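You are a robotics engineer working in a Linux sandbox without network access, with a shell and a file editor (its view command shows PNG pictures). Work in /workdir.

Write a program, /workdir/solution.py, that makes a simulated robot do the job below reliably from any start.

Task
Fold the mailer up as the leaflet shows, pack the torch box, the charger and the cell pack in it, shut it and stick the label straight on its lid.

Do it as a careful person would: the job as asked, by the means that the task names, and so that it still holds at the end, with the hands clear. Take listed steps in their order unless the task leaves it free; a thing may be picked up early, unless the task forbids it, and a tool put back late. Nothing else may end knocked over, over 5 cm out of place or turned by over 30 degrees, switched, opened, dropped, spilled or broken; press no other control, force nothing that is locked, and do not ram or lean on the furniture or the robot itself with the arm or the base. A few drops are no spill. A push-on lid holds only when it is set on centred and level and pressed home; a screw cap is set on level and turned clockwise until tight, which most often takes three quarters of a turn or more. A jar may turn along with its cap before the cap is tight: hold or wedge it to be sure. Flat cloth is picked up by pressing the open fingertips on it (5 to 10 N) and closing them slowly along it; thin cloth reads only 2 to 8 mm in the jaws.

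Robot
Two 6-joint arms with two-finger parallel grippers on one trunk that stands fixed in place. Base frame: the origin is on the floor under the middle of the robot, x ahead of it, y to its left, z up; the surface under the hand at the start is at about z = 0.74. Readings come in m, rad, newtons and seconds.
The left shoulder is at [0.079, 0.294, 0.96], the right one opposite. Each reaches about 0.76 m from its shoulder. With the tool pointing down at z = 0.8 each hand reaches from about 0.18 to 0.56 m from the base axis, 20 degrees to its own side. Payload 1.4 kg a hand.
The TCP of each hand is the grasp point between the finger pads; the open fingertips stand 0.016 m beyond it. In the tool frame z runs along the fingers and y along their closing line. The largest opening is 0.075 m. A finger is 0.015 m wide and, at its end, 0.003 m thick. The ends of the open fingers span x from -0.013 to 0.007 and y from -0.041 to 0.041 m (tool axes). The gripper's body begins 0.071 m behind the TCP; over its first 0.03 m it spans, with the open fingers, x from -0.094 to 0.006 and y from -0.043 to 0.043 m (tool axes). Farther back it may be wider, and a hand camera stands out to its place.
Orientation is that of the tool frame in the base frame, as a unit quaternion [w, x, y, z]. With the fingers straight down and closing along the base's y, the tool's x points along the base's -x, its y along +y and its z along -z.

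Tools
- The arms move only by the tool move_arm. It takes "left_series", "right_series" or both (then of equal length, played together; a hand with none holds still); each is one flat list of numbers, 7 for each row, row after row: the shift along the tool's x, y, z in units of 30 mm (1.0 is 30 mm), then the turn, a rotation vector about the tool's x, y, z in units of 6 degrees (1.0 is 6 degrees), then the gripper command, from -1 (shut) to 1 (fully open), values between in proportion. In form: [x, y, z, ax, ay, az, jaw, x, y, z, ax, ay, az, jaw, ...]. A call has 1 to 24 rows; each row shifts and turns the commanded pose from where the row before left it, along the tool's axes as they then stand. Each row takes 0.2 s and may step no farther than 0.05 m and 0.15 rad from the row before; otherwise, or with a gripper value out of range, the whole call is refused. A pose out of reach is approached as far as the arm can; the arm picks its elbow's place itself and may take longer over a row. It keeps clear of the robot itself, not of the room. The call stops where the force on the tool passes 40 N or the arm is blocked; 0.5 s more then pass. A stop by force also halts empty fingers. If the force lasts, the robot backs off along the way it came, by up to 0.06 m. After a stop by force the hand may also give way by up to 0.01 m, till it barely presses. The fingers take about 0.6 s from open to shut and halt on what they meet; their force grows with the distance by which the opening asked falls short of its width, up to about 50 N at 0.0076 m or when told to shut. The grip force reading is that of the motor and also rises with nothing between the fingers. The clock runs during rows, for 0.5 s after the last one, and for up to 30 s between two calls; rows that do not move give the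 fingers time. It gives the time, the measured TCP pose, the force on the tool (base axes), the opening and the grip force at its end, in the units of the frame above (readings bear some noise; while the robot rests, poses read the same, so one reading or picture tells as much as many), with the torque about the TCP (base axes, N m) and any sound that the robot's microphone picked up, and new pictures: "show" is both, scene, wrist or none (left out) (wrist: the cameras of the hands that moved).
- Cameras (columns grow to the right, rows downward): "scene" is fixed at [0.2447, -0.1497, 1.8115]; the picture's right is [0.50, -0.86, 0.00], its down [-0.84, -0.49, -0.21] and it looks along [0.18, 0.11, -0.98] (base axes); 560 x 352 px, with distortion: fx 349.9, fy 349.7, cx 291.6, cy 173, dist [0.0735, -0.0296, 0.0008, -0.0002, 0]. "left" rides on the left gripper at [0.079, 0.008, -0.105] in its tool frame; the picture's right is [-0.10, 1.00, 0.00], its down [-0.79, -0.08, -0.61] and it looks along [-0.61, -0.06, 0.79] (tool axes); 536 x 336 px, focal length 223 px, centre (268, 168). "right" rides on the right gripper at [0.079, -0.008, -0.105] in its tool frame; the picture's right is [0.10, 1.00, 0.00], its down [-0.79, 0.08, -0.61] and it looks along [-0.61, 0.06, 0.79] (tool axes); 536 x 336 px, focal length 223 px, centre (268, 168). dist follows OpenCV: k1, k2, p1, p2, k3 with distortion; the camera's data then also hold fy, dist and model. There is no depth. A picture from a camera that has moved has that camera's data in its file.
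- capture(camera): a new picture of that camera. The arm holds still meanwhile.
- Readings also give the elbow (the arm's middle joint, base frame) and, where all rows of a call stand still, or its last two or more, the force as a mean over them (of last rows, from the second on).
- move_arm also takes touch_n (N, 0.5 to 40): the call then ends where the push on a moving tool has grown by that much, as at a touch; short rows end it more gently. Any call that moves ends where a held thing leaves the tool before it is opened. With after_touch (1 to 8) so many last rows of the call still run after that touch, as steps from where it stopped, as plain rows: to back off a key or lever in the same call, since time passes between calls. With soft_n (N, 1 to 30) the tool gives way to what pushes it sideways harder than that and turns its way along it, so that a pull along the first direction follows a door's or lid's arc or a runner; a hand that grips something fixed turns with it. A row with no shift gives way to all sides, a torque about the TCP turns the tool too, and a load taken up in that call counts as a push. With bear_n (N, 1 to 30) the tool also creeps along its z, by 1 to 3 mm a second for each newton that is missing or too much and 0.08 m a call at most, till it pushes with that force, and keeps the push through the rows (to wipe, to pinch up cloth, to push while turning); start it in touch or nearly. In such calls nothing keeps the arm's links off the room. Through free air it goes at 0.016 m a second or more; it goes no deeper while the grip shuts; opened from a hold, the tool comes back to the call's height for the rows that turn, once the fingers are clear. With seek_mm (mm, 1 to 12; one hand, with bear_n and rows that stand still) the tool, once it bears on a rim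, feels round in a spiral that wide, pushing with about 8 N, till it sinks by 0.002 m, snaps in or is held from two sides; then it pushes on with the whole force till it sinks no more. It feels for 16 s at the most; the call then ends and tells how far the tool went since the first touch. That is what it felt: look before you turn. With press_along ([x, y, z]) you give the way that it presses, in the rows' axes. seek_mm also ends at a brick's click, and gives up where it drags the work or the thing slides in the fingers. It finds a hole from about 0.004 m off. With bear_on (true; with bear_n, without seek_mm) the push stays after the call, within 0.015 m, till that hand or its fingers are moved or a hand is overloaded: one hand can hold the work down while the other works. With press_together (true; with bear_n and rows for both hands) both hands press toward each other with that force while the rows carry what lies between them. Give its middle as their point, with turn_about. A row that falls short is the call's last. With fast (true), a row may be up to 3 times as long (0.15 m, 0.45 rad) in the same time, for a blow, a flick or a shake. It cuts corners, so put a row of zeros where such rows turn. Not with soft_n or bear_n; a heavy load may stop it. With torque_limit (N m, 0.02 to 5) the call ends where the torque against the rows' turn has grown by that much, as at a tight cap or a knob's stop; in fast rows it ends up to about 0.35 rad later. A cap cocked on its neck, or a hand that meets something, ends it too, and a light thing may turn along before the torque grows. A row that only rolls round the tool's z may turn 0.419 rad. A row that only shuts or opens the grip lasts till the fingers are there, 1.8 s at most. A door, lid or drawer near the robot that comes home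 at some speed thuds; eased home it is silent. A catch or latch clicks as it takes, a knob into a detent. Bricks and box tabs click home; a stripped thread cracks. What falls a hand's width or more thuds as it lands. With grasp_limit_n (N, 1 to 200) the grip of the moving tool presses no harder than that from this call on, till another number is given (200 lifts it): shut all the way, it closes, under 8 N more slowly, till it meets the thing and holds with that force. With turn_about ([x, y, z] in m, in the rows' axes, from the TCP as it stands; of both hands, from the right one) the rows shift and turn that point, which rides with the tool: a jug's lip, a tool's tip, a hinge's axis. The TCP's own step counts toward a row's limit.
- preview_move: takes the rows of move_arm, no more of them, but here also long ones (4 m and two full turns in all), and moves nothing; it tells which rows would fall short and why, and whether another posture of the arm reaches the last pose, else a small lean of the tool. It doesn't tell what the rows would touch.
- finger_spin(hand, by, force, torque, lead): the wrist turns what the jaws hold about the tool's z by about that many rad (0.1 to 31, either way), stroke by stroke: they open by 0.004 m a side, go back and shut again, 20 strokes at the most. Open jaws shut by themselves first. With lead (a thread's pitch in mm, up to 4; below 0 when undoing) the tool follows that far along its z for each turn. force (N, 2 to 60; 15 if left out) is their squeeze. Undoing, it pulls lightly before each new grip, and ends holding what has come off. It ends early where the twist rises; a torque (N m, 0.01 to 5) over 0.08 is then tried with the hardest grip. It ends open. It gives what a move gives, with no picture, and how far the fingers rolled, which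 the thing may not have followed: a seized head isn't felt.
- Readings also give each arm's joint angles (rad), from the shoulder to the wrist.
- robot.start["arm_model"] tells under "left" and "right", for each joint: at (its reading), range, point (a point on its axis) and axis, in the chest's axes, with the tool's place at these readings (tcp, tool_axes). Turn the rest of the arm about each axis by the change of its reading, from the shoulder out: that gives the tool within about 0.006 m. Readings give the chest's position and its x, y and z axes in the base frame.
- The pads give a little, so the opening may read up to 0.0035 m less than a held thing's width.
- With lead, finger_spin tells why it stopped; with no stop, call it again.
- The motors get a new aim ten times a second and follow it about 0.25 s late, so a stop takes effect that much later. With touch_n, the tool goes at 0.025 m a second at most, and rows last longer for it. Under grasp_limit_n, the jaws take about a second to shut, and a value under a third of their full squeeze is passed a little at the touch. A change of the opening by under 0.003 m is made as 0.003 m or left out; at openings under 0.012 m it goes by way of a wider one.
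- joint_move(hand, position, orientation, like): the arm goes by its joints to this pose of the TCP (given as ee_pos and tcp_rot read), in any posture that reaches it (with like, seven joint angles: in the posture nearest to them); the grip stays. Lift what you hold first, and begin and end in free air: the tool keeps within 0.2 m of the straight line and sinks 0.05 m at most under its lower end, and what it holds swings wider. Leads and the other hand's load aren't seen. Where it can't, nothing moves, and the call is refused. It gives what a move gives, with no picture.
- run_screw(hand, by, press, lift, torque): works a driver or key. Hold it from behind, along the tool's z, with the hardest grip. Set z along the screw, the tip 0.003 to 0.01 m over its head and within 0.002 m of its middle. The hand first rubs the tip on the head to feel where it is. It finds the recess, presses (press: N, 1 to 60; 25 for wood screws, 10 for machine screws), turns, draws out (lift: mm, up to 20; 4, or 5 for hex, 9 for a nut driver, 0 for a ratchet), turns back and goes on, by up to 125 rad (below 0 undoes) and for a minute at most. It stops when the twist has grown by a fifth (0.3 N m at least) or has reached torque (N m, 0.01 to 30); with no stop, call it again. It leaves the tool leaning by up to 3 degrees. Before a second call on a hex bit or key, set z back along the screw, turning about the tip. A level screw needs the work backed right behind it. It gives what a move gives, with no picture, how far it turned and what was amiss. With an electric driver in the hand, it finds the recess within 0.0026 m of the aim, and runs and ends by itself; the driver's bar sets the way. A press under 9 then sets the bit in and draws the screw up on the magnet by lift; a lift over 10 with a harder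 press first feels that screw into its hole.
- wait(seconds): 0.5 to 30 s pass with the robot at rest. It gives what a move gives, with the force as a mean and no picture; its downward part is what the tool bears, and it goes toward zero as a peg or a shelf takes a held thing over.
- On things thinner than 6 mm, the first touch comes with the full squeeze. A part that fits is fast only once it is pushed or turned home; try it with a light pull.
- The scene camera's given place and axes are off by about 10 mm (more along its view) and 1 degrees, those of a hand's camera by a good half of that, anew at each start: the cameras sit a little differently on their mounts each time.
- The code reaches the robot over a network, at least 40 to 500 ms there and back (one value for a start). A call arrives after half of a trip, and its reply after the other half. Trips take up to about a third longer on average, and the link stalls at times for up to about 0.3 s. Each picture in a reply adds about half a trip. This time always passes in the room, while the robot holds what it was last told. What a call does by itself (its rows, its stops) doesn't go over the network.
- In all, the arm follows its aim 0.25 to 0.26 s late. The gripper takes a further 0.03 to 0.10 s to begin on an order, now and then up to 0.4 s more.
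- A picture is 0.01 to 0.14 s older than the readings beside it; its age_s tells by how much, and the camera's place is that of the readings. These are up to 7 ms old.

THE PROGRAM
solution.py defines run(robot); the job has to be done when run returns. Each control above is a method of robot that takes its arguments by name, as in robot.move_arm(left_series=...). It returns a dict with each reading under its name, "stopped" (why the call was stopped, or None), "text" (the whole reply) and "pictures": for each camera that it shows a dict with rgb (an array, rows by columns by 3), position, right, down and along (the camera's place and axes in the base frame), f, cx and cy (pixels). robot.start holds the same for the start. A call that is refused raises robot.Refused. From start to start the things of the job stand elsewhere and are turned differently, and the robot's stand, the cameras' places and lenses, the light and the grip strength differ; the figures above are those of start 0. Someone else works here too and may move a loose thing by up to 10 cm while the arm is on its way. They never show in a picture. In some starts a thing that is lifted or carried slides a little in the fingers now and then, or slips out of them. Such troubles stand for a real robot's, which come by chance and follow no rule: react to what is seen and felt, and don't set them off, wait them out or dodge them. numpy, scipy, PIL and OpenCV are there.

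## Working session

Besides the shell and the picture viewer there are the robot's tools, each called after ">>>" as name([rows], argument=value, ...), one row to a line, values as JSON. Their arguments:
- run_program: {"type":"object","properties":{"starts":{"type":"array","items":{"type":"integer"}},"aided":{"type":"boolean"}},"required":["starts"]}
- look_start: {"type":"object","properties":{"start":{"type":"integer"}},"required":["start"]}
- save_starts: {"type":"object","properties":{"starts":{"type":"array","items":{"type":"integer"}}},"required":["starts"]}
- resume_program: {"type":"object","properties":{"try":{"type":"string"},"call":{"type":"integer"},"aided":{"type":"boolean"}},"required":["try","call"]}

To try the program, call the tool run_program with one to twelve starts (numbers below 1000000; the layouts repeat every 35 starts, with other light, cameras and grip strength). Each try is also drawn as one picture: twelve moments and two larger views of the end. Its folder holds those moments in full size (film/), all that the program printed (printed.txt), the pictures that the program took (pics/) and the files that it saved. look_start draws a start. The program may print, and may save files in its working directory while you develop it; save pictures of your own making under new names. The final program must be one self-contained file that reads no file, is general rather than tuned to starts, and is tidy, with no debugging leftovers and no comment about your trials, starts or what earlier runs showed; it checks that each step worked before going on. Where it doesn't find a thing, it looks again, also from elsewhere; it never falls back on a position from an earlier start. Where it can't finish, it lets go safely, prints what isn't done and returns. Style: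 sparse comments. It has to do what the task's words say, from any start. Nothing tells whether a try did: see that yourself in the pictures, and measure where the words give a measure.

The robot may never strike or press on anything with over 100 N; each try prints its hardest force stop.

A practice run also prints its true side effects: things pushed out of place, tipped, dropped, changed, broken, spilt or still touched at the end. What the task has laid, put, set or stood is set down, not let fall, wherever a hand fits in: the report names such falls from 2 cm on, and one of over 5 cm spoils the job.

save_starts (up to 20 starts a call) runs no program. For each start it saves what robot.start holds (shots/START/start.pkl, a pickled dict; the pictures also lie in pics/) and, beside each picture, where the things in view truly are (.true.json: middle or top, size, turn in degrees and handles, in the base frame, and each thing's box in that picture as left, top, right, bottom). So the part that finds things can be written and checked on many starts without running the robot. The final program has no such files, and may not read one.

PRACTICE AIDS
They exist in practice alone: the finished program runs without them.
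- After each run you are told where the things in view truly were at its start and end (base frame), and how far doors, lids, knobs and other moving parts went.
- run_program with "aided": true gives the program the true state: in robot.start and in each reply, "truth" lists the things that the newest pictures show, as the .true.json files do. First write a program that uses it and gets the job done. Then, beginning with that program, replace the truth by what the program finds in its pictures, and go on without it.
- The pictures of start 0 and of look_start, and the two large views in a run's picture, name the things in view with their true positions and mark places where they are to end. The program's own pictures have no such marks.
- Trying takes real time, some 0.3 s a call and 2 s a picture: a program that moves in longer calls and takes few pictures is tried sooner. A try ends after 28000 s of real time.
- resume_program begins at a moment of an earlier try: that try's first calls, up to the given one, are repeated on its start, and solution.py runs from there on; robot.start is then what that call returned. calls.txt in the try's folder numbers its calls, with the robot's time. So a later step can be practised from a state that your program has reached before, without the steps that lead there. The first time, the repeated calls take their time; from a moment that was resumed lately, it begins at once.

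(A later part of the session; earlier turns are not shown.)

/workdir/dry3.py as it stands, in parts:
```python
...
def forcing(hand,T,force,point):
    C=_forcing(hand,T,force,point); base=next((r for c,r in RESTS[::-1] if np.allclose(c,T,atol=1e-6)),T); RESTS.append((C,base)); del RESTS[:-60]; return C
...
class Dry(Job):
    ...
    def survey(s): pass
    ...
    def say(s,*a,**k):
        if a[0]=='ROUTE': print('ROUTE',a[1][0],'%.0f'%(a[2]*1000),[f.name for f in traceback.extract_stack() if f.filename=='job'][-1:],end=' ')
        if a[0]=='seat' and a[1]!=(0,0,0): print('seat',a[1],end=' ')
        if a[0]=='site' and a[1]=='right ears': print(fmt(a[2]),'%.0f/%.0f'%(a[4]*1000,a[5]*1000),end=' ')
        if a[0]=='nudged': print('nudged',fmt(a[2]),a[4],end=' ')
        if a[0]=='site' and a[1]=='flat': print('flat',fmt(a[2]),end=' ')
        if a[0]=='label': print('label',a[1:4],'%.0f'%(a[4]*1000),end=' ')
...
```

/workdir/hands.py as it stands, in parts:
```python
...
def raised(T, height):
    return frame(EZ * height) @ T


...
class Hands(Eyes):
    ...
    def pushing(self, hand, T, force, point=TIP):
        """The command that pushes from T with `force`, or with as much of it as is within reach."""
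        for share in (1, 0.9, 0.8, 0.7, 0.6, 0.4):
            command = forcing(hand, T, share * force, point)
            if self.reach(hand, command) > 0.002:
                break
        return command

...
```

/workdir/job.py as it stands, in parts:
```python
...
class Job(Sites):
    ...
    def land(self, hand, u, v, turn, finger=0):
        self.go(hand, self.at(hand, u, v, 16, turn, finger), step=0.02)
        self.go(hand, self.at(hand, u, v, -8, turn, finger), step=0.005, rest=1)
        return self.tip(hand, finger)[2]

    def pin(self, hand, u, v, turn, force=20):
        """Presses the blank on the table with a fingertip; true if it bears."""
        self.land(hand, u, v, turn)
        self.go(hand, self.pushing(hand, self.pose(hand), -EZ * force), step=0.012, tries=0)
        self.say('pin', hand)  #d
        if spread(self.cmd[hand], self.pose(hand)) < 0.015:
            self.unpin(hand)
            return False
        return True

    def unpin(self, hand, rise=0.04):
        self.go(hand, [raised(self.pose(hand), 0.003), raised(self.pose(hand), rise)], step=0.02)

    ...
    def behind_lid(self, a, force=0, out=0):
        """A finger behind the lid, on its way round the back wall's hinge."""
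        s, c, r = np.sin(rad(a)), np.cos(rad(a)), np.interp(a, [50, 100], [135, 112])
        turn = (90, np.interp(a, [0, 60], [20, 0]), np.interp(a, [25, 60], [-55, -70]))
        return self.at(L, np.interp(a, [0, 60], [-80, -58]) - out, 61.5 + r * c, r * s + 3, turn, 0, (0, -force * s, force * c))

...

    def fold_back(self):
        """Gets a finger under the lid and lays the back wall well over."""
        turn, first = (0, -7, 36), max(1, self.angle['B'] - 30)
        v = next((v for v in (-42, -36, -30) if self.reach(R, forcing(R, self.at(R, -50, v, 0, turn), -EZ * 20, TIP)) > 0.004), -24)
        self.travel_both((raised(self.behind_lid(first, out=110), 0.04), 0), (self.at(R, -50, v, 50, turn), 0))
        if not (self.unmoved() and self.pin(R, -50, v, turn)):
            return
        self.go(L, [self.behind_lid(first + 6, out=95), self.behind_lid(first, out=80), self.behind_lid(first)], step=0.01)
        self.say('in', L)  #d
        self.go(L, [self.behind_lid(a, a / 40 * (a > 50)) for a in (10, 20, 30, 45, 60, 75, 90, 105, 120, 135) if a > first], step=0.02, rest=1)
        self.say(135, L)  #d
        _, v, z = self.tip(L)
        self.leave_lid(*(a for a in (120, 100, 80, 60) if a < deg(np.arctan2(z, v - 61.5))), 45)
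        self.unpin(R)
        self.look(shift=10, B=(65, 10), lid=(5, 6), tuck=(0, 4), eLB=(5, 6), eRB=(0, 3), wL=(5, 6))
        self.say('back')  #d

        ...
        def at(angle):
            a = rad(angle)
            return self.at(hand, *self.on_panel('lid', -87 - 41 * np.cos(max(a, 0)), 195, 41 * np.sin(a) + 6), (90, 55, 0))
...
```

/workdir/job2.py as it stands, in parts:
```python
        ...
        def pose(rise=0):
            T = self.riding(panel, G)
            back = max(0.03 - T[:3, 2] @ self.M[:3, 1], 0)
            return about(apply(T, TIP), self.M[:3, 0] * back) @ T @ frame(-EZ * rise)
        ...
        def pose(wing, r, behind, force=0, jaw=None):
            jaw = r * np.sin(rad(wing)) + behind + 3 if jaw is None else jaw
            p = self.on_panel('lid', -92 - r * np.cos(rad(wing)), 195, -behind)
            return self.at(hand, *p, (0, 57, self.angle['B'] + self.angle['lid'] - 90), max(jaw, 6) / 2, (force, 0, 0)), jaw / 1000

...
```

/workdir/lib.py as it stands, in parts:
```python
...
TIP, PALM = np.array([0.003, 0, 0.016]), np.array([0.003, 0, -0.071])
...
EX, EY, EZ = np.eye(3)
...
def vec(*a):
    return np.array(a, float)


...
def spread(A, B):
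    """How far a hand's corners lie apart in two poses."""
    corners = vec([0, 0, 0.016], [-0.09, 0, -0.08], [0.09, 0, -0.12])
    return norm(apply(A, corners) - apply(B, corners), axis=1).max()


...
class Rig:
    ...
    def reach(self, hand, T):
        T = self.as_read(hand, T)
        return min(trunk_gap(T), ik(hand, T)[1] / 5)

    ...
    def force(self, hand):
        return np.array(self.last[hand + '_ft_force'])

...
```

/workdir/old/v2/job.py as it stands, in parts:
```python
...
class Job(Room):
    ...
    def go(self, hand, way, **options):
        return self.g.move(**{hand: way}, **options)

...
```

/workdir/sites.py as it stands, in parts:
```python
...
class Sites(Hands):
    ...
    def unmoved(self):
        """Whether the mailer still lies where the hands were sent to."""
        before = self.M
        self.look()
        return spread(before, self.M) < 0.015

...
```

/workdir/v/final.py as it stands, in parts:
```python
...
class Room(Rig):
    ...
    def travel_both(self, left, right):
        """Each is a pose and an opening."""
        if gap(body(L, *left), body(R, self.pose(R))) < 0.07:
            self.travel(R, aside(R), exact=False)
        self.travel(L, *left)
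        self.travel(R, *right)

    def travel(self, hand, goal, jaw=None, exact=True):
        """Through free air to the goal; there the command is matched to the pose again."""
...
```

```bash
cd /workdir; python - <<'E'
s=open('job.py').read()
old=s[s.index("    def pin(self"):s.index("    def unpin(self")]
new='''    def pin(self, hand, u, v, turn, firm=0):
        """Presses the blank on the table with a fingertip; true if it bears with at least `firm` newtons."""
        self.land(hand, u, v, turn)
        self.go(hand, self.pushing(hand, self.pose(hand), -EZ * 20), step=0.012, tries=0)
        self.say('pin', hand)  #d
        if spread(self.cmd[hand], self.pose(hand)) < 0.015 or self.force(hand)[2] < firm:
            self.unpin(hand)
            return False
        return True

'''
s=s.replace(old,new)
old=s[s.index("    def fold_back(self"):s.index("        self.say(135, L)")]
new='''    def pin_floor(self, front, turn):
        """Pins the floor at `front`, or farther in where the trunk keeps the hand from pressing; tells where."""
        for v, firm in ((front, 11), (front + 10, 9), (front + 20, 5)):
            if v != front:
                self.travel(R, self.at(R, -50, v, 50, turn))
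            if self.pin(R, -50, v, turn, firm):
                return v
        return None

    def fold_back(self):
        """Gets a finger under the lid and lays the back wall well over."""
        turn, first = (0, -7, 36), max(1, self.angle['B'] - 30)
        v = next((v for v in (-42, -36, -30) if self.reach(R, forcing(R, self.at(R, -50, v, 0, turn), -EZ * 20, TIP)) > 0.004), -24)
        self.travel_both((raised(self.behind_lid(first, out=110), 0.04), 0), (self.at(R, -50, v, 50, turn), 0))
        v = self.pin_floor(v, turn) if self.unmoved() else None
        if v is None:
            return
        last = np.interp(v, [-18, -4], [135, 127])
        self.go(L, [self.behind_lid(first + 6, out=95), self.behind_lid(first, out=80), self.behind_lid(first)], step=0.01)
        self.say('in', L)  #d
        self.go(L, [self.behind_lid(a, a / 40 * (a > 50)) for a in (10, 20, 30, 45, 60, 75, 90, 105, 120, last) if a > first], step=0.02, rest=1)
'''
s=s.replace(old,new)
open('job.py','w').write(s)
E
grep -n "self.pin(" job.py job2.py hands.py sites.py; for d in runs/11[124]_*; do grep -a '^#[0-9]* pin r' $d/log.txt | awk '{printf "%s ", $11}'; done; echo; sed -n 25,60p dry3.py | cut -c1-220
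```

```text
job.py:68:        if not (self.unmoved() and self.pin(R, *pin)):
job.py:106:            if self.pin(R, -50, v, turn, firm):
20 21 20 20 22 20 19 17 18 20 21 20 19 20 18 12 20 19 20 20 17 20 21 21 20 20 20 20 20 21 20 19 20 21 19 20 17 20 19 20 20 20 20 18 21 21 18 19 21 21 18 19 20 22 21 20 21 21 18 20 16 9 19 17 19 20 19 20 3 
                w=(row[6]+1)*.0375
                if w==0 and ('grasp_limit_n' in k or r[h+'_width']<.06 and s.grip.get(h)):
                    if 'grasp_limit_n' in k: s.grip[h]=s.item if 'pick' in names else .009 if {'lock','hold_side'}&set(names) else .0026
                    w=s.grip[h]
                else: s.grip[h]=0
                r[h+'_width']=w; r[h+'_ee_pos']=T[:3,3]; r[h+'_tcp_rot']=np.roll(Rot.from_matrix(T[:3,:3]).as_quat(),1)
                if 'lock' in names and k.get('grasp_limit_n')==10 and norm((s.cmd[h]-T)[:3,3])>.075: r['text']='heard: click, click'
        return r
    grip={}
    def wait(s,**k): return s.r
class Dry(Job):
    def look(s,cameras=None,shift=0,spare=None,otherwise=None,**e):
        s.angle.update({k:v[0] for k,v in e.items()}); return 1
    def survey(s): pass
    def see_label(s,P): return np.eye(4)
    def find(s,n): return s.things[n]
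    def spot(s,n,*a): return s.things[n]
    def pick(s,h,n,G,*a): s.robot.item=span(n,G); return Job.pick(s,h,n,G,*a)
    def say(s,*a,**k):
        if a[0]=='ROUTE': print('ROUTE',a[1][0],'%.0f'%(a[2]*1000),[f.name for f in traceback.extract_stack() if f.filename=='job'][-1:],end=' ')
        if a[0]=='seat' and a[1]!=(0,0,0): print('seat',a[1],end=' ')
        if a[0]=='site' and a[1]=='right ears': print(fmt(a[2]),'%.0f/%.0f'%(a[4]*1000,a[5]*1000),end=' ')
        if a[0]=='nudged': print('nudged',fmt(a[2]),a[4],end=' ')
        if a[0]=='site' and a[1]=='flat': print('flat',fmt(a[2]),end=' ')
        if a[0]=='label': print('label',a[1:4],'%.0f'%(a[4]*1000),end=' ')
    variant=(6,3,40)
    def tip_over(s):
        Job.tip_over(s)
        if os.environ.get('LOW'): s.angle['floor']=34; s.M=s.M@SWERVE
    drill=hinge_z=mark=record=true_place=off=label_state=lambda *a,**k:None
if __name__=='__main__':
  for i in map(int,sys.argv[1:]):
    k=setup(i); j=Dry(Fake(k.robot.start)); j.robot.j=j; t=time.process_time()
    for a in 'foot things M angle wall level bare'.split(): setattr(j,a,getattr(k,a))
    print(i,end=' ')
    try:
```

```bash
cd /workdir; python - <<'E'
s=open('dry3.py').read()
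s=s.replace("    def survey(s): pass\n","""    def survey(s): pass
    pins=0
    def force(s,h):
        s.pins+=1
        return vec(0,0,4 if os.environ.get('WEAK') and s.pins in (3,4,5,6) else 20)
    def pin(s,h,u,v,*a):
        r=Job.pin(s,h,u,v,*a); print('pin',v,r,end=' '); return r
""")
open('dry3.py','w').write(s)
E
(timeout 200 python dry3.py 31 | cut -c1-700) & (WEAK=1 timeout 200 python dry3.py 31 | cut -c1-700) & (WEAK=1 timeout 200 python dry3.py 28 | cut -c1-700) & wait
python final.py; python -c "import solution; print('ok')"; grep -n "open(\|pickle\|truth\|#d\|self.say\|self.record\|self.mark" solution.py | head -3; diff old/final120/solution.py solution.py; mkdir -p old/final121 old/v16; cp solution.py old/final121/; cp lib.py card.py see.py world.py eyes.py hands.py sites.py job.py job2.py old/v16/
```

```text
28 flat (327 105 -93) (358 236 -87) 41/0 pin 25 True pin -24 True ROUTE l 3 ['tip_over'] label ((-1, 10), 35, 88) 33 {'fold_back.r': 2} calls 304 rows 2840 cpu 33
31 flat (327 135 -93) (332 267 -82) 22/0 pin 25 True pin -24 True ROUTE l 12 ['tip_over'] label ((-1, 0), 72, 88) 28 {'fold_back.r': 2, 'fill.r': 1} calls 319 rows 2932 cpu 37
31 flat (327 135 -93) (332 267 -82) 22/0 pin 25 True pin -24 True ROUTE l 12 ['tip_over'] label ((-1, 0), 72, 88) 28 {'fold_back.r': 2, 'fill.r': 1} calls 319 rows 2932 cpu 36
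2249 lines
ok
1459,1460c1459,1460
<     def pin(self, hand, u, v, turn, force=20):
<         """Presses the blank on the table with a fingertip; true if it bears."""
---
>     def pin(self, hand, u, v, turn, firm=0):
>         """Presses the blank on the table with a fingertip; true if it bears with at least `firm` newtons."""
1462,1463c1462,1463
<         self.go(hand, self.pushing(hand, self.pose(hand), -EZ * force), step=0.012, tries=0)
<         if spread(self.cmd[hand], self.pose(hand)) < 0.015:
---
>         self.go(hand, self.pushing(hand, self.pose(hand), -EZ * 20), step=0.012, tries=0)
>         if spread(self.cmd[hand], self.pose(hand)) < 0.015 or self.force(hand)[2] < firm:
1517a1518,1526
>     def pin_floor(self, front, turn):
>         """Pins the floor at `front`, or farther in where the trunk keeps the hand from pressing; tells where."""
>         for v, firm in ((front, 11), (front + 10, 9), (front + 20, 5)):
>             if v != front:
>                 self.travel(R, self.at(R, -50, v, 50, turn))
>             if self.pin(R, -50, v, turn, firm):
>                 return v
>         return None
> 
1523c1532,1533
<         if not (self.unmoved() and self.pin(R, -50, v, turn)):
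---
>         v = self.pin_floor(v, turn) if self.unmoved() else None
>         if v is None:
1524a1535
>         last = np.interp(v, [-18, -4], [135, 127])
1526c1537
<         self.go(L, [self.behind_lid(a, a / 40 * (a > 50)) for a in (10, 20, 30, 45, 60, 75, 90, 105, 120, 135) if a > first], step=0.02, rest=1)
---
>         self.go(L, [self.behind_lid(a, a / 40 * (a > 50)) for a in (10, 20, 30, 45, 60, 75, 90, 105, 120, last) if a > first], step=0.02, rest=1)
```

```bash
cd /workdir; sed -i 's/s.pins in (3,4,5,6)/s.pins in range(2,2+int(os.environ["WEAK"]))/' dry3.py; (WEAK=1 timeout 200 python dry3.py 31 | cut -c1-500) & (WEAK=2 timeout 200 python dry3.py 28 | cut -c1-500) & (WEAK=3 timeout 200 python dry3.py 15 | cut -c1-500) & wait
```

```text
15 flat (380 50 -90) (379 110 -93) 49/0 pin 25 True pin -42 False pin -32 False pin -22 False pin -42 True label ((-1, 10), 35, 88) 33 {} calls 326 rows 2920 cpu 21
28 flat (327 105 -93) (358 236 -87) 41/0 pin 25 True pin -24 False pin -14 False pin -4 True ROUTE l 3 ['tip_over'] label ((-1, 10), 35, 88) 33 {'fold_back.r': 2} calls 310 rows 2863 cpu 26
31 flat (327 135 -93) (332 267 -82) 22/0 pin 25 True pin -24 False pin -14 True ROUTE l 12 ['tip_over'] label ((-1, 0), 72, 88) 28 {'fold_back.r': 2, 'fill.r': 1} calls 324 rows 2958 cpu 29
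```

>>> run_program(starts=[36,41,44,45,50,51,54,63,65,67,68,101])

```text
start 36: the program ran to its end; ended at 1396 s after 633 calls; force stops 0; side effects: none; picture: runs/121_start36/film.png
truly, at the start (base frame, m): mailer middle [0.411, 0.055, 0.741], turned -83.0 degrees; torch box middle [0.312, 0.351, 0.753], turned 141.0 degrees; mailer inside top [0.415, 0.055, 0.743], turned -83.0 degrees; charger middle [0.607, 0.314, 0.751], turned 164.0 degrees; cell pack middle [0.317, -0.252, 0.752], turned -79.0 degrees; label middle [0.479, -0.366, 0.815], turned -77.0 degrees; mailer right front ear middle [0.334, -0.078, 0.741], turned to -0.0 degrees (shut 90.0, open 0.0); mailer right outer wall middle [0.426, -0.075, 0.741], turned to 0.0 degrees (shut 90.0, open 0.0); mailer right wall top middle [0.43, -0.109, 0.741], turned to 0.0 degrees (shut 90.0, open 0.0); mailer right inner wall middle [0.434, -0.143, 0.741], turned to 0.0 degrees (shut 90.0, open 0.0); mailer front wall middle [0.319, 0.044, 0.741], turned to 0.0 degrees (shut 90.0, open 0.0); mailer left front ear middle [0.306, 0.166, 0.741], turned to -0.0 degrees (shut 90.0, open 0.0); mailer left wall top middle [0.392, 0.218, 0.741], turned to 0.0 degrees (shut 90.0, open 0.0); mailer left inner wall middle [0.388, 0.252, 0.741], turned to 0.0 degrees (shut 90.0, open 0.0); mailer left outer wall middle [0.396, 0.184, 0.741], turned to 0.0 degrees (shut 90.0, open 0.0); mailer right back ear middle [0.517, -0.056, 0.741], turned to 0.0 degrees (shut 90.0, open 0.0)
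truly, at the end (base frame, m): label middle [0.433, 0.016, 0.804], turned -93.0 degrees; label feeder middle [0.514, -0.358, 0.777], turned -77.0 degrees; black lead middle [0.374, 0.545, 0.743]; black plug middle [0.486, 0.517, 0.746], turned -90.0 degrees; mailer left wall top middle [0.438, 0.115, 0.805], turned to 86.5 degrees (shut 90.0, open 0.0); mailer left outer wall middle [0.439, 0.118, 0.773], turned to 89.6 degrees (shut 90.0, open 0.0); mailer left inner wall middle [0.438, 0.111, 0.774], turned to 92.8 degrees (shut 90.0, open 0.0); mailer right wall top middle [0.421, -0.075, 0.805], turned to 87.7 degrees (shut 90.0, open 0.0); mailer left lid wing middle [0.438, 0.104, 0.779], turned to 95.7 degrees (shut 90.0, open 0.0); black plug middle [0.486, 0.573, 0.746], turned -90.0 degrees; mailer right outer wall middle [0.421, -0.078, 0.773], turned to 89.6 degrees (shut 90.0, open 0.0); mailer right lid wing middle [0.422, -0.065, 0.779], turned to 94.4 degrees (shut 90.0, open 0.0); green plug middle [0.486, 0.632, 0.746], turned -90.0 degrees; mailer front wall middle [0.368, 0.026, 0.773], turned to 89.3 degrees (shut 90.0, open 0.0); mailer tuck flap middle [0.371, 0.025, 0.772], turned to 88.5 degrees (shut 90.0, open 0.0); mailer lid middle [0.43, 0.02, 0.802], turned to 91.1 degrees (shut 90.0, open 0.0)
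truly, parts that move: mailer right front ear turns from 90 (shut) to 0 (open) degrees: -0 at the start, -0 to 171.6 on the way, 89.5 at the end; mailer right outer wall turns from 90 (shut) to 0 (open) degrees: 0 at the start, 0 to 90.4 on the way, 89.6 at the end; mailer right wall top turns from 90 (shut) to 0 (open) degrees: 0 at the start, 0 to 99.4 on the way, 87.7 at the end; mailer right inner wall turns from 90 (shut) to 0 (open) degrees: 0 at the start, 0 to 108.2 on the way, 91.7 at the end; mailer front wall turns from 90 (shut) to 0 (open) degrees: 0 at the start, 0 to 124.2 on the way, 89.3 at the end; mailer left front ear turns from 90 (shut) to 0 (open) degrees: -0 at the start, -0 to 171 on the way, 89.6 at the end; mailer left wall top turns from 90 (shut) to 0 (open) degrees: 0 at the start, 0 to 91.4 on the way, 86.5 at the end; mailer left inner wall turns from 90 (shut) to 0 (open) degrees: 0 at the start, 0 to 107.1 on the way, 92.8 at the end

start 41: the program ran to its end; ended at 1273 s after 650 calls; force stops 5, the hardest at 51 N; side effects: none; picture: runs/121_start41/film.png
truly, at the start (base frame, m): mailer middle [0.436, -0.074, 0.741], turned 82.0 degrees; torch box middle [0.387, 0.301, 0.753], turned -88.0 degrees; mailer inside top [0.432, -0.074, 0.743], turned 82.0 degrees; charger middle [0.542, 0.238, 0.751], turned -8.0 degrees; cell pack middle [0.426, -0.411, 0.752], turned -3.0 degrees; label middle [0.532, -0.384, 0.815], turned -57.0 degrees; mailer right lid wing middle [0.267, 0.06, 0.741], turned to 0.0 degrees (shut 90.0, open 0.0); mailer right back ear middle [0.362, 0.059, 0.741], turned to 0.0 degrees (shut 90.0, open 0.0); mailer left back ear middle [0.329, -0.183, 0.741], turned to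 0.0 degrees (shut 90.0, open 0.0); mailer left wall top middle [0.414, -0.238, 0.741], turned to 0.0 degrees (shut 90.0, open 0.0); mailer left inner wall middle [0.409, -0.272, 0.741], turned to 0.0 degrees (shut 90.0, open 0.0); mailer left outer wall middle [0.419, -0.203, 0.741], turned to 0.0 degrees (shut 90.0, open 0.0); mailer left lid wing middle [0.238, -0.159, 0.741], turned to 0.0 degrees (shut 90.0, open 0.0); mailer right wall top middle [0.458, 0.089, 0.741], turned to 0.0 degrees (shut 90.0, open 0.0); mailer right outer wall middle [0.454, 0.054, 0.741], turned to 0.0 degrees (shut 90.0, open 0.0); mailer right inner wall middle [0.463, 0.123, 0.741], turned to 0.0 degrees (shut 90.0, open 0.0)
truly, at the end (base frame, m): mailer middle [0.405, -0.026, 0.741], turned -82.0 degrees; torch box middle [0.32, 0.414, 0.753], turned -76.0 degrees; mailer inside top [0.409, -0.025, 0.743], turned -82.0 degrees; charger middle [0.594, 0.271, 0.751], turned 41.0 degrees; cell pack middle [0.414, -0.407, 0.752], turned 74.0 degrees; label middle [0.532, -0.384, 0.815], turned -57.0 degrees; black lead middle [0.374, 0.495, 0.743]; mailer right wall top middle [0.418, -0.12, 0.805], turned to 81.6 degrees (shut 90.0, open 0.0); black plug middle [0.486, 0.467, 0.746], turned -90.0 degrees; mailer right lid wing middle [0.484, -0.126, 0.865], turned to 0.0 degrees (shut 90.0, open 0.0); label feeder middle [0.562, -0.365, 0.777], turned -57.0 degrees; mailer right outer wall middle [0.419, -0.123, 0.773], turned to 89.6 degrees (shut 90.0, open 0.0); mailer right inner wall middle [0.418, -0.116, 0.774], turned to 97.7 degrees (shut 90.0, open 0.0); black plug middle [0.486, 0.523, 0.746], turned -90.0 degrees; mailer left lid wing middle [0.455, 0.093, 0.865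], turned to -2.1 degrees (shut 90.0, open 0.0); mailer left wall top middle [0.393, 0.069, 0.805], turned to 80.1 degrees (shut 90.0, open 0.0)
truly, parts that move: mailer right lid wing turns from 90 (shut) to 0 (open) degrees: 0 at the start, 0 to 0 on the way, 0 at the end; mailer right back ear turns from 90 (shut) to 0 (open) degrees: 0 at the start, -3.7 to 172 on the way, 89.5 at the end; mailer left back ear turns from 90 (shut) to 0 (open) degrees: 0 at the start, -3.2 to 172 on the way, 89.6 at the end; mailer left wall top turns from 90 (shut) to 0 (open) degrees: 0 at the start, -0.1 to 81.8 on the way, 80.1 at the end; mailer left inner wall turns from 90 (shut) to 0 (open) degrees: 0 at the start, 0 to 109.1 on the way, 99.2 at the end; mailer left outer wall turns from 90 (shut) to 0 (open) degrees: 0 at the start, 0 to 91.5 on the way, 89.6 at the end; mailer left lid wing turns from 90 (shut) to 0 (open) degrees: 0 at the start, -2.1 to 12.3 on the way, -2.1 at the end; mailer right wall top turns from 90 (shut) to 0 (open) degrees: 0 at the start, 0 to 99.1 on the way, 81.6 at the end
Stopped: could not pack the torch box. Not done: pack the three items; shut the lid; stick the label straight on

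start 44: the program ran to its end; ended at 1107 s after 602 calls; force stops 0; side effects: none; picture: runs/121_start44/film.png
truly, at the start (base frame, m): mailer middle [0.335, 0.061, 0.741], turned -92.0 degrees; torch box middle [0.371, 0.479, 0.753], turned -96.0 degrees; mailer inside top [0.339, 0.06, 0.743], turned -92.0 degrees; charger middle [0.269, 0.321, 0.751], turned -28.0 degrees; cell pack middle [0.323, -0.251, 0.752], turned -175.0 degrees; label middle [0.483, -0.166, 0.815], turned -111.0 degrees; mailer left wall top middle [0.339, 0.225, 0.741], turned to 0.0 degrees (shut 90.0, open 0.0); mailer left outer wall middle [0.338, 0.191, 0.741], turned to 0.0 degrees (shut 90.0, open 0.0); mailer left inner wall middle [0.34, 0.26, 0.741], turned to 0.0 degrees (shut 90.0, open 0.0); mailer right front ear middle [0.24, -0.059, 0.741], turned to -0.0 degrees (shut 90.0, open 0.0); mailer right outer wall middle [0.331, -0.069, 0.741], turned to 0.0 degrees (shut 90.0, open 0.0); mailer left front ear middle [0.246, 0.185, 0.741], turned to -0.0 degrees (shut 90.0, open 0.0); mailer front wall middle [0.242, 0.063, 0.741], turned to 0.0 degrees (shut 90.0, open 0.0); mailer right wall top middle [0.33, -0.104, 0.741], turned to 0.0 degrees (shut 90.0, open 0.0); mailer left back ear middle [0.43, 0.18, 0.741], turned to 0.0 degrees (shut 90.0, open 0.0); mailer right inner wall middle [0.329, -0.138, 0.741], turned to 0.0 degrees (shut 90.0, open 0.0)
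truly, at the end (base frame, m): label middle [0.434, 0.07, 0.804], turned -87.0 degrees; mailer left wall top middle [0.425, 0.167, 0.805], turned to 87.2 degrees (shut 90.0, open 0.0); mailer left outer wall middle [0.424, 0.17, 0.773], turned to 89.6 degrees (shut 90.0, open 0.0); mailer left inner wall middle [0.425, 0.163, 0.774], turned to 92.1 degrees (shut 90.0, open 0.0); mailer left lid wing middle [0.425, 0.157, 0.779], turned to 93.6 degrees (shut 90.0, open 0.0); label feeder middle [0.516, -0.179, 0.777], turned -112.0 degrees; mailer lid middle [0.43, 0.072, 0.802], turned to 91.0 degrees (shut 90.0, open 0.0); mailer front wall middle [0.368, 0.068, 0.773], turned to 89.2 degrees (shut 90.0, open 0.0); black plug middle [0.436, 0.617, 0.746], turned -90.0 degrees; black lead middle [0.324, 0.645, 0.743]; mailer back wall middle [0.49, 0.075, 0.773], turned to 91.2 degrees (shut 90.0, open 0.0); mailer right wall top middle [0.434, -0.024, 0.805], turned to 87.8 degrees (shut 90.0, open 0.0); mailer right outer wall middle [0.434, -0.027, 0.773], turned to 89.6 degrees (shut 90.0, open 0.0); black plug middle [0.436, 0.673, 0.746], turned -90.0 degrees; mailer right inner wall middle [0.434, -0.02, 0.774], turned to 91.5 degrees (shut 90.0, open 0.0); green plug middle [0.436, 0.732, 0.746], turned -90.0 degrees
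truly, parts that move: mailer left wall top turns from 90 (shut) to 0 (open) degrees: 0 at the start, 0 to 91 on the way, 87.2 at the end; mailer left outer wall turns from 90 (shut) to 0 (open) degrees: 0 at the start, 0 to 90.4 on the way, 89.6 at the end; mailer left inner wall turns from 90 (shut) to 0 (open) degrees: 0 at the start, 0 to 109.5 on the way, 92.1 at the end; mailer right front ear turns from 90 (shut) to 0 (open) degrees: -0 at the start, -0 to 170.2 on the way, 89.5 at the end; mailer right outer wall turns from 90 (shut) to 0 (open) degrees: 0 at the start, 0 to 90.4 on the way, 89.6 at the end; mailer left front ear turns from 90 (shut) to 0 (open) degrees: -0 at the start, -0 to 170.4 on the way, 89.5 at the end; mailer front wall turns from 90 (shut) to 0 (open) degrees: 0 at the start, 0 to 124.4 on the way, 89.2 at the end; mailer right wall top turns from 90 (shut) to 0 (open) degrees: 0 at the start, 0 to 99.2 on the way, 87.8 at the end

start 45: the program ran to its end; ended at 1161 s after 622 calls; force stops 0; side effects: none; picture: runs/121_start45/film.png
truly, at the start (base frame, m): mailer middle [0.285, 0.095, 0.741], turned -91.0 degrees; torch box middle [0.4, 0.493, 0.753], turned 12.0 degrees; mailer inside top [0.289, 0.095, 0.743], turned -91.0 degrees; charger middle [0.52, 0.38, 0.751], turned -40.0 degrees; cell pack middle [0.265, -0.315, 0.752], turned 119.0 degrees; label middle [0.544, -0.272, 0.815], turned -62.0 degrees; mailer left wall top middle [0.289, 0.26, 0.741], turned to 0.0 degrees (shut 90.0, open 0.0); mailer left outer wall middle [0.288, 0.225, 0.741], turned to 0.0 degrees (shut 90.0, open 0.0); mailer left inner wall middle [0.289, 0.294, 0.741], turned to 0.0 degrees (shut 90.0,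 open 0.0); mailer left back ear middle [0.379, 0.216, 0.741], turned to 0.0 degrees (shut 90.0, open 0.0); mailer left front ear middle [0.196, 0.219, 0.741], turned to -0.0 degrees (shut 90.0, open 0.0); mailer back wall middle [0.379, 0.093, 0.741], turned to -0.0 degrees (shut 90.0, open 0.0); mailer left lid wing middle [0.473, 0.202, 0.741], turned to 0.0 degrees (shut 90.0, open 0.0); mailer front wall middle [0.193, 0.097, 0.741], turned to 0.0 degrees (shut 90.0, open 0.0); mailer lid middle [0.47, 0.092, 0.741], turned to -0.0 degrees (shut 90.0, open 0.0); mailer right outer wall middle [0.283, -0.035, 0.741], turned to 0.0 degrees (shut 90.0, open 0.0)
truly, at the end (base frame, m): label middle [0.423, 0.007, 0.804], turned -91.0 degrees; mailer left wall top middle [0.422, 0.107, 0.805], turned to 87.4 degrees (shut 90.0, open 0.0); mailer left outer wall middle [0.422, 0.11, 0.773], turned to 89.6 degrees (shut 90.0, open 0.0); mailer left inner wall middle [0.422, 0.103, 0.774], turned to 91.9 degrees (shut 90.0, open 0.0); mailer left lid wing middle [0.422, 0.096, 0.779], turned to 95.1 degrees (shut 90.0, open 0.0); mailer right wall top middle [0.416, -0.084, 0.805], turned to 87.8 degrees (shut 90.0, open 0.0); label feeder middle [0.575, -0.256, 0.777], turned -62.0 degrees; mailer right outer wall middle [0.416, -0.087, 0.773], turned to 89.6 degrees (shut 90.0, open 0.0); mailer right lid wing middle [0.416, -0.074, 0.779], turned to 93.7 degrees (shut 90.0, open 0.0); black plug middle [0.436, 0.617, 0.746], turned -90.0 degrees; black lead middle [0.324, 0.645, 0.743]; mailer front wall middle [0.357, 0.013, 0.773], turned to 89.2 degrees (shut 90.0, open 0.0); mailer lid middle [0.419, 0.012, 0.802], turned to 91.0 degrees (shut 90.0, open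 0.0); black plug middle [0.436, 0.673, 0.746], turned -90.0 degrees; mailer back wall middle [0.48, 0.01, 0.773], turned to 91.2 degrees (shut 90.0, open 0.0); green plug middle [0.436, 0.732, 0.746], turned -90.0 degrees
truly, parts that move: mailer left wall top turns from 90 (shut) to 0 (open) degrees: 0 at the start, 0 to 87.4 on the way, 87.4 at the end; mailer left outer wall turns from 90 (shut) to 0 (open) degrees: 0 at the start, 0 to 90.4 on the way, 89.6 at the end; mailer left inner wall turns from 90 (shut) to 0 (open) degrees: 0 at the start, 0 to 108.8 on the way, 91.9 at the end; mailer left back ear turns from 90 (shut) to 0 (open) degrees: 0 at the start, -2.7 to 172 on the way, 89.6 at the end; mailer left front ear turns from 90 (shut) to 0 (open) degrees: -0 at the start, -0 to 170.3 on the way, 89.5 at the end; mailer back wall turns from 90 (shut) to 0 (open) degrees: -0 at the start, -0 to 136.3 on the way, 91.2 at the end; mailer left lid wing turns from 90 (shut) to 0 (open) degrees: 0 at the start, -3.4 to 172 on the way, 95.1 at the end; mailer front wall turns from 90 (shut) to 0 (open) degrees: 0 at the start, 0 to 124.6 on the way, 89.2 at the end

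start 50: the program ran to its end; ended at 1223 s after 580 calls; force stops 0; side effects: none; picture: runs/121_start50/film.png
truly, at the start (base frame, m): mailer middle [0.263, -0.079, 0.741], turned -82.0 degrees; torch box middle [0.545, 0.182, 0.753], turned -3.0 degrees; mailer inside top [0.267, -0.079, 0.743], turned -82.0 degrees; charger middle [0.263, 0.305, 0.751], turned -11.0 degrees; cell pack middle [0.227, -0.404, 0.752], turned -120.0 degrees; label middle [0.446, -0.323, 0.815], turned -117.0 degrees; mailer right wall top middle [0.288, -0.242, 0.741], turned to 0.0 degrees (shut 90.0, open 0.0); mailer right outer wall middle [0.283, -0.208, 0.741], turned to 0.0 degrees (shut 90.0, open 0.0); mailer right inner wall middle [0.293, -0.276, 0.741], turned to 0.0 degrees (shut 90.0, open 0.0); mailer right back ear middle [0.372, -0.187, 0.741], turned to 0.0 degrees (shut 90.0, open 0.0); mailer right front ear middle [0.191, -0.214, 0.741], turned to -0.0 degrees (shut 90.0, open 0.0); mailer left outer wall middle [0.244, 0.049, 0.741], turned to 0.0 degrees (shut 90.0, open 0.0); mailer left wall top middle [0.239, 0.084, 0.741], turned to 0.0 degrees (shut 90.0, open 0.0); label feeder middle [0.478, -0.339, 0.777], turned -117.0 degrees; mailer left inner wall middle [0.234, 0.118, 0.741], turned to 0.0 degrees (shut 90.0, open 0.0); mailer right lid wing middle [0.463, -0.161, 0.741], turned to 0.0 degrees (shut 90.0, open 0.0)
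truly, at the end (base frame, m): mailer middle [0.427, 0.043, 0.741], turned -96.0 degrees; torch box middle [0.345, 0.393, 0.753], turned 106.0 degrees; mailer inside top [0.431, 0.043, 0.743], turned -96.0 degrees; charger middle [0.263, 0.305, 0.751], turned -11.0 degrees; cell pack middle [0.283, -0.409, 0.752], turned -151.0 degrees; label middle [0.446, -0.323, 0.815], turned -117.0 degrees; label feeder middle [0.478, -0.339, 0.777], turned -117.0 degrees; black lead middle [0.274, 0.495, 0.743]; mailer left wall top middle [0.443, 0.179, 0.795], turned to 32.9 degrees (shut 90.0, open 0.0); mailer left front ear middle [0.386, 0.149, 0.781], turned to 79.2 degrees (shut 90.0, open 0.0); mailer left inner wall middle [0.439, 0.151, 0.81], turned to 72.3 degrees (shut 90.0, open 0.0); mailer right inner wall middle [0.404, -0.154, 0.743], turned to 0.1 degrees (shut 90.0, open 0.0); mailer left outer wall middle [0.44, 0.16, 0.767], turned to 52.6 degrees (shut 90.0, open 0.0); mailer right wall top middle [0.408, -0.12, 0.742], turned to 0.3 degrees (shut 90.0, open 0.0); mailer left back ear middle [0.491, 0.132, 0.782], turned to 90.0 degrees (shut 90.0, open 0.0); mailer right front ear middle [0.362, -0.055, 0.78], turned to 69.3 degrees (shut 90.0, open 0.0)
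truly, parts that move: mailer right wall top turns from 90 (shut) to 0 (open) degrees: 0 at the start, 0 to 0.3 on the way, 0.3 at the end; mailer right outer wall turns from 90 (shut) to 0 (open) degrees: 0 at the start, 0 to 8.2 on the way, 0.5 at the end; mailer right inner wall turns from 90 (shut) to 0 (open) degrees: 0 at the start, 0 to 0.1 on the way, 0.1 at the end; mailer right back ear turns from 90 (shut) to 0 (open) degrees: 0 at the start, -0.3 to 172 on the way, 73.4 at the end; mailer right front ear turns from 90 (shut) to 0 (open) degrees: -0 at the start, -0 to 168.2 on the way, 69.3 at the end; mailer left outer wall turns from 90 (shut) to 0 (open) degrees: 0 at the start, 0 to 91.9 on the way, 52.6 at the end; mailer left wall top turns from 90 (shut) to 0 (open) degrees: 0 at the start, 0 to 77.1 on the way, 32.9 at the end; mailer left inner wall turns from 90 (shut) to 0 (open) degrees: 0 at the start, 0 to 123.2 on the way, 72.3 at the end
Stopped: could not lock a side wall. Not done: fold up the mailer; pack the three items; shut the lid; stick the label straight on

start 51: the program ran to its end; ended at 1156 s after 622 calls; force stops 0; side effects: none; picture: runs/121_start51/film.png
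truly, at the start (base frame, m): mailer middle [0.432, -0.056, 0.741], turned -93.0 degrees; torch box middle [0.324, 0.273, 0.753], turned -104.0 degrees; mailer inside top [0.436, -0.057, 0.743], turned -93.0 degrees; charger middle [0.564, 0.192, 0.751], turned -156.0 degrees; cell pack middle [0.305, -0.296, 0.752], turned 119.0 degrees; label middle [0.512, -0.317, 0.815], turned -92.0 degrees; mailer right wall top middle [0.422, -0.221, 0.741], turned to 0.0 degrees (shut 90.0, open 0.0); mailer right inner wall middle [0.42, -0.255, 0.741], turned to 0.0 degrees (shut 90.0, open 0.0); mailer right front ear middle [0.333, -0.173, 0.741], turned to -0.0 degrees (shut 90.0, open 0.0); mailer right outer wall middle [0.424, -0.186, 0.741], turned to 0.0 degrees (shut 90.0, open 0.0); mailer right back ear middle [0.516, -0.184, 0.741], turned to 0.0 degrees (shut 90.0, open 0.0); label feeder middle [0.548, -0.318, 0.777], turned -92.0 degrees; mailer front wall middle [0.339, -0.051, 0.741], turned to 0.0 degrees (shut 90.0, open 0.0); mailer left front ear middle [0.348, 0.071, 0.741], turned to -0.0 degrees (shut 90.0, open 0.0); mailer back wall middle [0.525, -0.062, 0.741], turned to -0.0 degrees (shut 90.0, open 0.0); mailer right lid wing middle [0.611, -0.177, 0.741], turned to 0.0 degrees (shut 90.0, open 0.0)
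truly, at the end (base frame, m): label middle [0.429, 0.02, 0.804], turned -89.0 degrees; black lead middle [0.374, 0.495, 0.743]; label feeder middle [0.548, -0.318, 0.777], turned -93.0 degrees; black plug middle [0.486, 0.467, 0.746], turned -90.0 degrees; mailer left wall top middle [0.427, 0.119, 0.805], turned to 87.4 degrees (shut 90.0, open 0.0); black plug middle [0.486, 0.523, 0.746], turned -90.0 degrees; mailer left outer wall middle [0.427, 0.123, 0.773], turned to 89.6 degrees (shut 90.0, open 0.0); mailer left inner wall middle [0.427, 0.116, 0.774], turned to 92.0 degrees (shut 90.0, open 0.0); mailer left lid wing middle [0.427, 0.109, 0.779], turned to 94.8 degrees (shut 90.0, open 0.0); mailer right wall top middle [0.424, -0.071, 0.805], turned to 88.3 degrees (shut 90.0, open 0.0); mailer right outer wall middle [0.424, -0.074, 0.773], turned to 89.6 degrees (shut 90.0, open 0.0); green plug middle [0.486, 0.582, 0.746], turned -90.0 degrees; mailer right lid wing middle [0.425, -0.061, 0.779], turned to 94.6 degrees (shut 90.0, open 0.0); mailer front wall middle [0.364, 0.025, 0.773], turned to 89.2 degrees (shut 90.0, open 0.0); mailer lid middle [0.426, 0.024, 0.802], turned to 91.1 degrees (shut 90.0, open 0.0); mailer back wall middle [0.486, 0.023, 0.773], turned to 91.2 degrees (shut 90.0, open 0.0)
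truly, parts that move: mailer right wall top turns from 90 (shut) to 0 (open) degrees: 0 at the start, 0 to 99.3 on the way, 88.3 at the end; mailer right inner wall turns from 90 (shut) to 0 (open) degrees: 0 at the start, -0.1 to 108.5 on the way, 91.1 at the end; mailer right front ear turns from 90 (shut) to 0 (open) degrees: -0 at the start, -0 to 170.7 on the way, 89.5 at the end; mailer right outer wall turns from 90 (shut) to 0 (open) degrees: 0 at the start, 0 to 90.4 on the way, 89.6 at the end; mailer right back ear turns from 90 (shut) to 0 (open) degrees: 0 at the start, -2.5 to 172 on the way, 89.6 at the end; mailer front wall turns from 90 (shut) to 0 (open) degrees: 0 at the start, -0.8 to 122.2 on the way, 89.2 at the end; mailer left front ear turns from 90 (shut) to 0 (open) degrees: -0 at the start, -0 to 170.5 on the way, 89.6 at the end; mailer back wall turns from 90 (shut) to 0 (open) degrees: -0 at the start, -0 to 135.8 on the way, 91.2 at the end

start 54: the program ran to its end; ended at 867 s after 514 calls; force stops 0; side effects: sp charger is still touched; picture: runs/121_start54/film.png
truly, at the start (base frame, m): mailer middle [0.356, 0.036, 0.741], turned -102.0 degrees; torch box middle [0.516, 0.382, 0.753], turned -170.0 degrees; mailer inside top [0.36, 0.035, 0.743], turned -102.0 degrees; charger middle [0.561, 0.253, 0.751], turned -41.0 degrees; cell pack middle [0.366, -0.346, 0.752], turned 161.0 degrees; label middle [0.6, -0.276, 0.815], turned -64.0 degrees; mailer right wall top middle [0.321, -0.125, 0.741], turned to 0.0 degrees (shut 90.0, open 0.0); mailer right outer wall middle [0.329, -0.091, 0.741], turned to 0.0 degrees (shut 90.0, open 0.0); mailer right inner wall middle [0.314, -0.159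, 0.741], turned to 0.0 degrees (shut 90.0, open 0.0); black lead middle [0.374, 0.595, 0.743]; mailer right front ear middle [0.241, -0.064, 0.741], turned to -0.0 degrees (shut 90.0, open 0.0); mailer right back ear middle [0.42, -0.103, 0.741], turned to 0.0 degrees (shut 90.0, open 0.0); black plug middle [0.486, 0.567, 0.746], turned -90.0 degrees; mailer front wall middle [0.265, 0.056, 0.741], turned to 0.0 degrees (shut 90.0, open 0.0); black plug middle [0.486, 0.623, 0.746], turned -90.0 degrees; mailer back wall middle [0.447, 0.017, 0.741], turned to -0.0 degrees (shut 90.0, open 0.0)
truly, at the end (base frame, m): mailer middle [0.48, -0.038, 0.741], turned -105.0 degrees; torch box middle [0.501, -0.004, 0.756], turned 74.0 degrees; mailer inside top [0.484, -0.039, 0.743], turned -105.0 degrees; charger middle [0.31, 0.359, 0.931], turned -93.0 degrees; cell pack middle [0.366, -0.346, 0.752], turned 161.0 degrees; label middle [0.6, -0.276, 0.815], turned -64.0 degrees; mailer right lid wing middle [0.512, -0.161, 0.865], turned to 0.0 degrees (shut 90.0, open 0.0); mailer right wall top middle [0.455, -0.13, 0.805], turned to 81.4 degrees (shut 90.0, open 0.0); black lead middle [0.374, 0.595, 0.743]; mailer right outer wall middle [0.454, -0.133, 0.773], turned to 89.6 degrees (shut 90.0, open 0.0); mailer right inner wall middle [0.456, -0.126, 0.775], turned to 97.9 degrees (shut 90.0, open 0.0); black plug middle [0.486, 0.567, 0.746], turned -90.0 degrees; black plug middle [0.486, 0.623, 0.746], turned -90.0 degrees; label feeder middle [0.632, -0.26, 0.777], turned -64.0 degrees; mailer tuck flap middle [0.543, -0.056, 0.952], turned to -0.3 degrees (shut 90.0, open 0.0); mailer left wall top middle [0.506, 0.053, 0.805], turned to 80.0 degrees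 (shut 90.0, open 0.0)
truly, parts that move: mailer right wall top turns from 90 (shut) to 0 (open) degrees: 0 at the start, 0 to 99.4 on the way, 81.4 at the end; mailer right outer wall turns from 90 (shut) to 0 (open) degrees: 0 at the start, 0 to 90.4 on the way, 89.6 at the end; mailer right inner wall turns from 90 (shut) to 0 (open) degrees: 0 at the start, 0 to 109.5 on the way, 97.9 at the end; mailer right front ear turns from 90 (shut) to 0 (open) degrees: -0 at the start, -0 to 170.7 on the way, 89.6 at the end; mailer right back ear turns from 90 (shut) to 0 (open) degrees: 0 at the start, -1.9 to 172 on the way, 89.6 at the end; mailer front wall turns from 90 (shut) to 0 (open) degrees: 0 at the start, 0 to 124.8 on the way, 90.4 at the end; mailer back wall turns from 90 (shut) to 0 (open) degrees: -0 at the start, -0.1 to 135.4 on the way, 89.9 at the end; mailer left inner wall turns from 90 (shut) to 0 (open) degrees: 0 at the start, 0 to 108.7 on the way, 99.2 at the end
Stopped: the charger could not be set aside. Not done: pack the three items; shut the lid; stick the label straight on

start 63: the program ran to its end; ended at 1215 s after 613 calls; force stops 0; side effects: none; picture: runs/121_start63/film.png
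truly, at the start (base frame, m): mailer middle [0.341, 0.147, 0.741], turned -66.0 degrees; torch box middle [0.294, 0.414, 0.753], turned 56.0 degrees; mailer inside top [0.344, 0.149, 0.743], turned -66.0 degrees; charger middle [0.465, 0.434, 0.751], turned 147.0 degrees; cell pack middle [0.371, -0.276, 0.752], turned 17.0 degrees; label middle [0.483, -0.224, 0.815], turned -73.0 degrees; mailer right front ear middle [0.307, -0.002, 0.741], turned to -0.0 degrees (shut 90.0, open 0.0); mailer right wall top middle [0.408, -0.003, 0.741], turned to 0.0 degrees (shut 90.0, open 0.0); mailer right outer wall middle [0.394, 0.029, 0.741], turned to 0.0 degrees (shut 90.0, open 0.0); mailer right inner wall middle [0.422, -0.035, 0.741], turned to 0.0 degrees (shut 90.0, open 0.0); mailer left outer wall middle [0.287, 0.266, 0.741], turned to 0.0 degrees (shut 90.0, open 0.0); mailer left wall top middle [0.273, 0.297, 0.741], turned to 0.0 degrees (shut 90.0, open 0.0); mailer front wall middle [0.256, 0.109, 0.741], turned to 0.0 degrees (shut 90.0, open 0.0); mailer left inner wall middle [0.259, 0.329, 0.741], turned to 0.0 degrees (shut 90.0, open 0.0); mailer left back ear middle [0.374, 0.296, 0.741], turned to 0.0 degrees (shut 90.0, open 0.0); mailer left front ear middle [0.207, 0.221, 0.741], turned to -0.0 degrees (shut 90.0, open 0.0)
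truly, at the end (base frame, m): mailer middle [0.418, 0.039, 0.741], turned -88.0 degrees; label middle [0.424, 0.034, 0.804], turned -86.0 degrees; mailer left wall top middle [0.414, 0.135, 0.805], turned to 88.9 degrees (shut 90.0, open 0.0); label feeder middle [0.517, -0.214, 0.777], turned -73.0 degrees; mailer left outer wall middle [0.414, 0.138, 0.773], turned to 89.6 degrees (shut 90.0, open 0.0); mailer left inner wall middle [0.414, 0.131, 0.774], turned to 90.4 degrees (shut 90.0, open 0.0); mailer left lid wing middle [0.415, 0.124, 0.779], turned to 94.9 degrees (shut 90.0, open 0.0); black plug middle [0.386, 0.617, 0.746], turned -90.0 degrees; mailer right wall top middle [0.422, -0.056, 0.805], turned to 87.7 degrees (shut 90.0, open 0.0); black lead middle [0.274, 0.645, 0.743]; mailer right outer wall middle [0.422, -0.059, 0.773], turned to 89.6 degrees (shut 90.0, open 0.0); mailer right inner wall middle [0.421, -0.052, 0.774], turned to 91.6 degrees (shut 90.0, open 0.0); mailer lid middle [0.418, 0.039, 0.802], turned to 91.1 degrees (shut 90.0, open 0.0); mailer right lid wing middle [0.422, -0.046, 0.779], turned to 94.7 degrees (shut 90.0, open 0.0); mailer front wall middle [0.356, 0.037, 0.773], turned to 89.3 degrees (shut 90.0, open 0.0); black plug middle [0.386, 0.673, 0.746], turned -90.0 degrees
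truly, parts that move: mailer right front ear turns from 90 (shut) to 0 (open) degrees: -0 at the start, -0 to 168.7 on the way, 89.5 at the end; mailer right wall top turns from 90 (shut) to 0 (open) degrees: 0 at the start, 0 to 99.3 on the way, 87.7 at the end; mailer right outer wall turns from 90 (shut) to 0 (open) degrees: 0 at the start, 0 to 90.4 on the way, 89.6 at the end; mailer right inner wall turns from 90 (shut) to 0 (open) degrees: 0 at the start, 0 to 107.8 on the way, 91.6 at the end; mailer left outer wall turns from 90 (shut) to 0 (open) degrees: 0 at the start, 0 to 90.4 on the way, 89.6 at the end; mailer left wall top turns from 90 (shut) to 0 (open) degrees: 0 at the start, 0 to 92.9 on the way, 88.9 at the end; mailer front wall turns from 90 (shut) to 0 (open) degrees: 0 at the start, 0 to 124.7 on the way, 89.3 at the end; mailer left inner wall turns from 90 (shut) to 0 (open) degrees: 0 at the start, 0 to 108.5 on the way, 90.4 at the end

start 65: the program ran to its end; ended at 988 s after 565 calls; force stops 0; side effects: none; picture: runs/121_start65/film.png
truly, at the start (base frame, m): mailer middle [0.409, 0.148, 0.741], turned -97.0 degrees; torch box middle [0.331, 0.424, 0.753], turned -79.0 degrees; mailer inside top [0.413, 0.148, 0.743], turned -97.0 degrees; charger middle [0.572, 0.35, 0.751], turned 95.0 degrees; cell pack middle [0.336, -0.206, 0.752], turned 104.0 degrees; label middle [0.587, -0.102, 0.815], turned -101.0 degrees; mailer right front ear middle [0.304, 0.037, 0.741], turned to -0.0 degrees (shut 90.0, open 0.0); mailer right inner wall middle [0.386, -0.05, 0.741], turned to 0.0 degrees (shut 90.0, open 0.0); mailer right wall top middle [0.39, -0.016, 0.741], turned to 0.0 degrees (shut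 90.0, open 0.0); mailer right outer wall middle [0.394, 0.019, 0.741], turned to 0.0 degrees (shut 90.0, open 0.0); mailer left front ear middle [0.332, 0.28, 0.741], turned to -0.0 degrees (shut 90.0, open 0.0); mailer front wall middle [0.317, 0.159, 0.741], turned to 0.0 degrees (shut 90.0, open 0.0); mailer left outer wall middle [0.424, 0.277, 0.741], turned to 0.0 degrees (shut 90.0, open 0.0); mailer left wall top middle [0.428, 0.312, 0.741], turned to 0.0 degrees (shut 90.0, open 0.0); mailer left inner wall middle [0.432, 0.346, 0.741], turned to 0.0 degrees (shut 90.0, open 0.0); mailer right back ear middle [0.486, 0.016, 0.741], turned to 0.0 degrees (shut 90.0, open 0.0)
truly, at the end (base frame, m): label middle [0.409, 0.143, 0.804], turned -89.0 degrees; mailer left wall top middle [0.403, 0.244, 0.805], turned to 89.8 degrees (shut 90.0, open 0.0); mailer left outer wall middle [0.403, 0.247, 0.773], turned to 89.6 degrees (shut 90.0, open 0.0); mailer left lid wing middle [0.403, 0.234, 0.779], turned to 93.3 degrees (shut 90.0, open 0.0); mailer left inner wall middle [0.403, 0.24, 0.774], turned to 89.5 degrees (shut 90.0, open 0.0); mailer lid middle [0.404, 0.149, 0.802], turned to 91.1 degrees (shut 90.0, open 0.0); mailer front wall middle [0.342, 0.148, 0.773], turned to 89.3 degrees (shut 90.0, open 0.0); mailer tuck flap middle [0.345, 0.148, 0.772], turned to 88.4 degrees (shut 90.0, open 0.0); mailer back wall middle [0.464, 0.149, 0.773], turned to 91.1 degrees (shut 90.0, open 0.0); mailer right wall top middle [0.404, 0.053, 0.805], turned to 88.5 degrees (shut 90.0, open 0.0); mailer right lid wing middle [0.405, 0.063, 0.779], turned to 94.5 degrees (shut 90.0, open 0.0); mailer right inner wall middle [0.404, 0.057, 0.774], turned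 to 90.9 degrees (shut 90.0, open 0.0); mailer right outer wall middle [0.404, 0.05, 0.773], turned to 89.6 degrees (shut 90.0, open 0.0); black lead middle [0.374, 0.695, 0.743]; black plug middle [0.486, 0.667, 0.746], turned -90.0 degrees; label feeder middle [0.622, -0.109, 0.777], turned -101.0 degrees
truly, parts that move: mailer right front ear turns from 90 (shut) to 0 (open) degrees: -0 at the start, -0 to 170.7 on the way, 89.5 at the end; mailer right inner wall turns from 90 (shut) to 0 (open) degrees: 0 at the start, 0 to 105 on the way, 90.9 at the end; mailer right wall top turns from 90 (shut) to 0 (open) degrees: 0 at the start, 0 to 99.5 on the way, 88.5 at the end; mailer right outer wall turns from 90 (shut) to 0 (open) degrees: 0 at the start, 0 to 90.4 on the way, 89.6 at the end; mailer left front ear turns from 90 (shut) to 0 (open) degrees: -0 at the start, -0 to 171.3 on the way, 89.6 at the end; mailer front wall turns from 90 (shut) to 0 (open) degrees: 0 at the start, 0 to 124.5 on the way, 89.3 at the end; mailer left outer wall turns from 90 (shut) to 0 (open) degrees: 0 at the start, 0 to 90.4 on the way, 89.6 at the end; mailer left wall top turns from 90 (shut) to 0 (open) degrees: 0 at the start, 0 to 90.6 on the way, 89.8 at the end

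start 67: the program ran to its end; ended at 1678 s after 952 calls; force stops 0; side effects: none; picture: runs/121_start67/film.png
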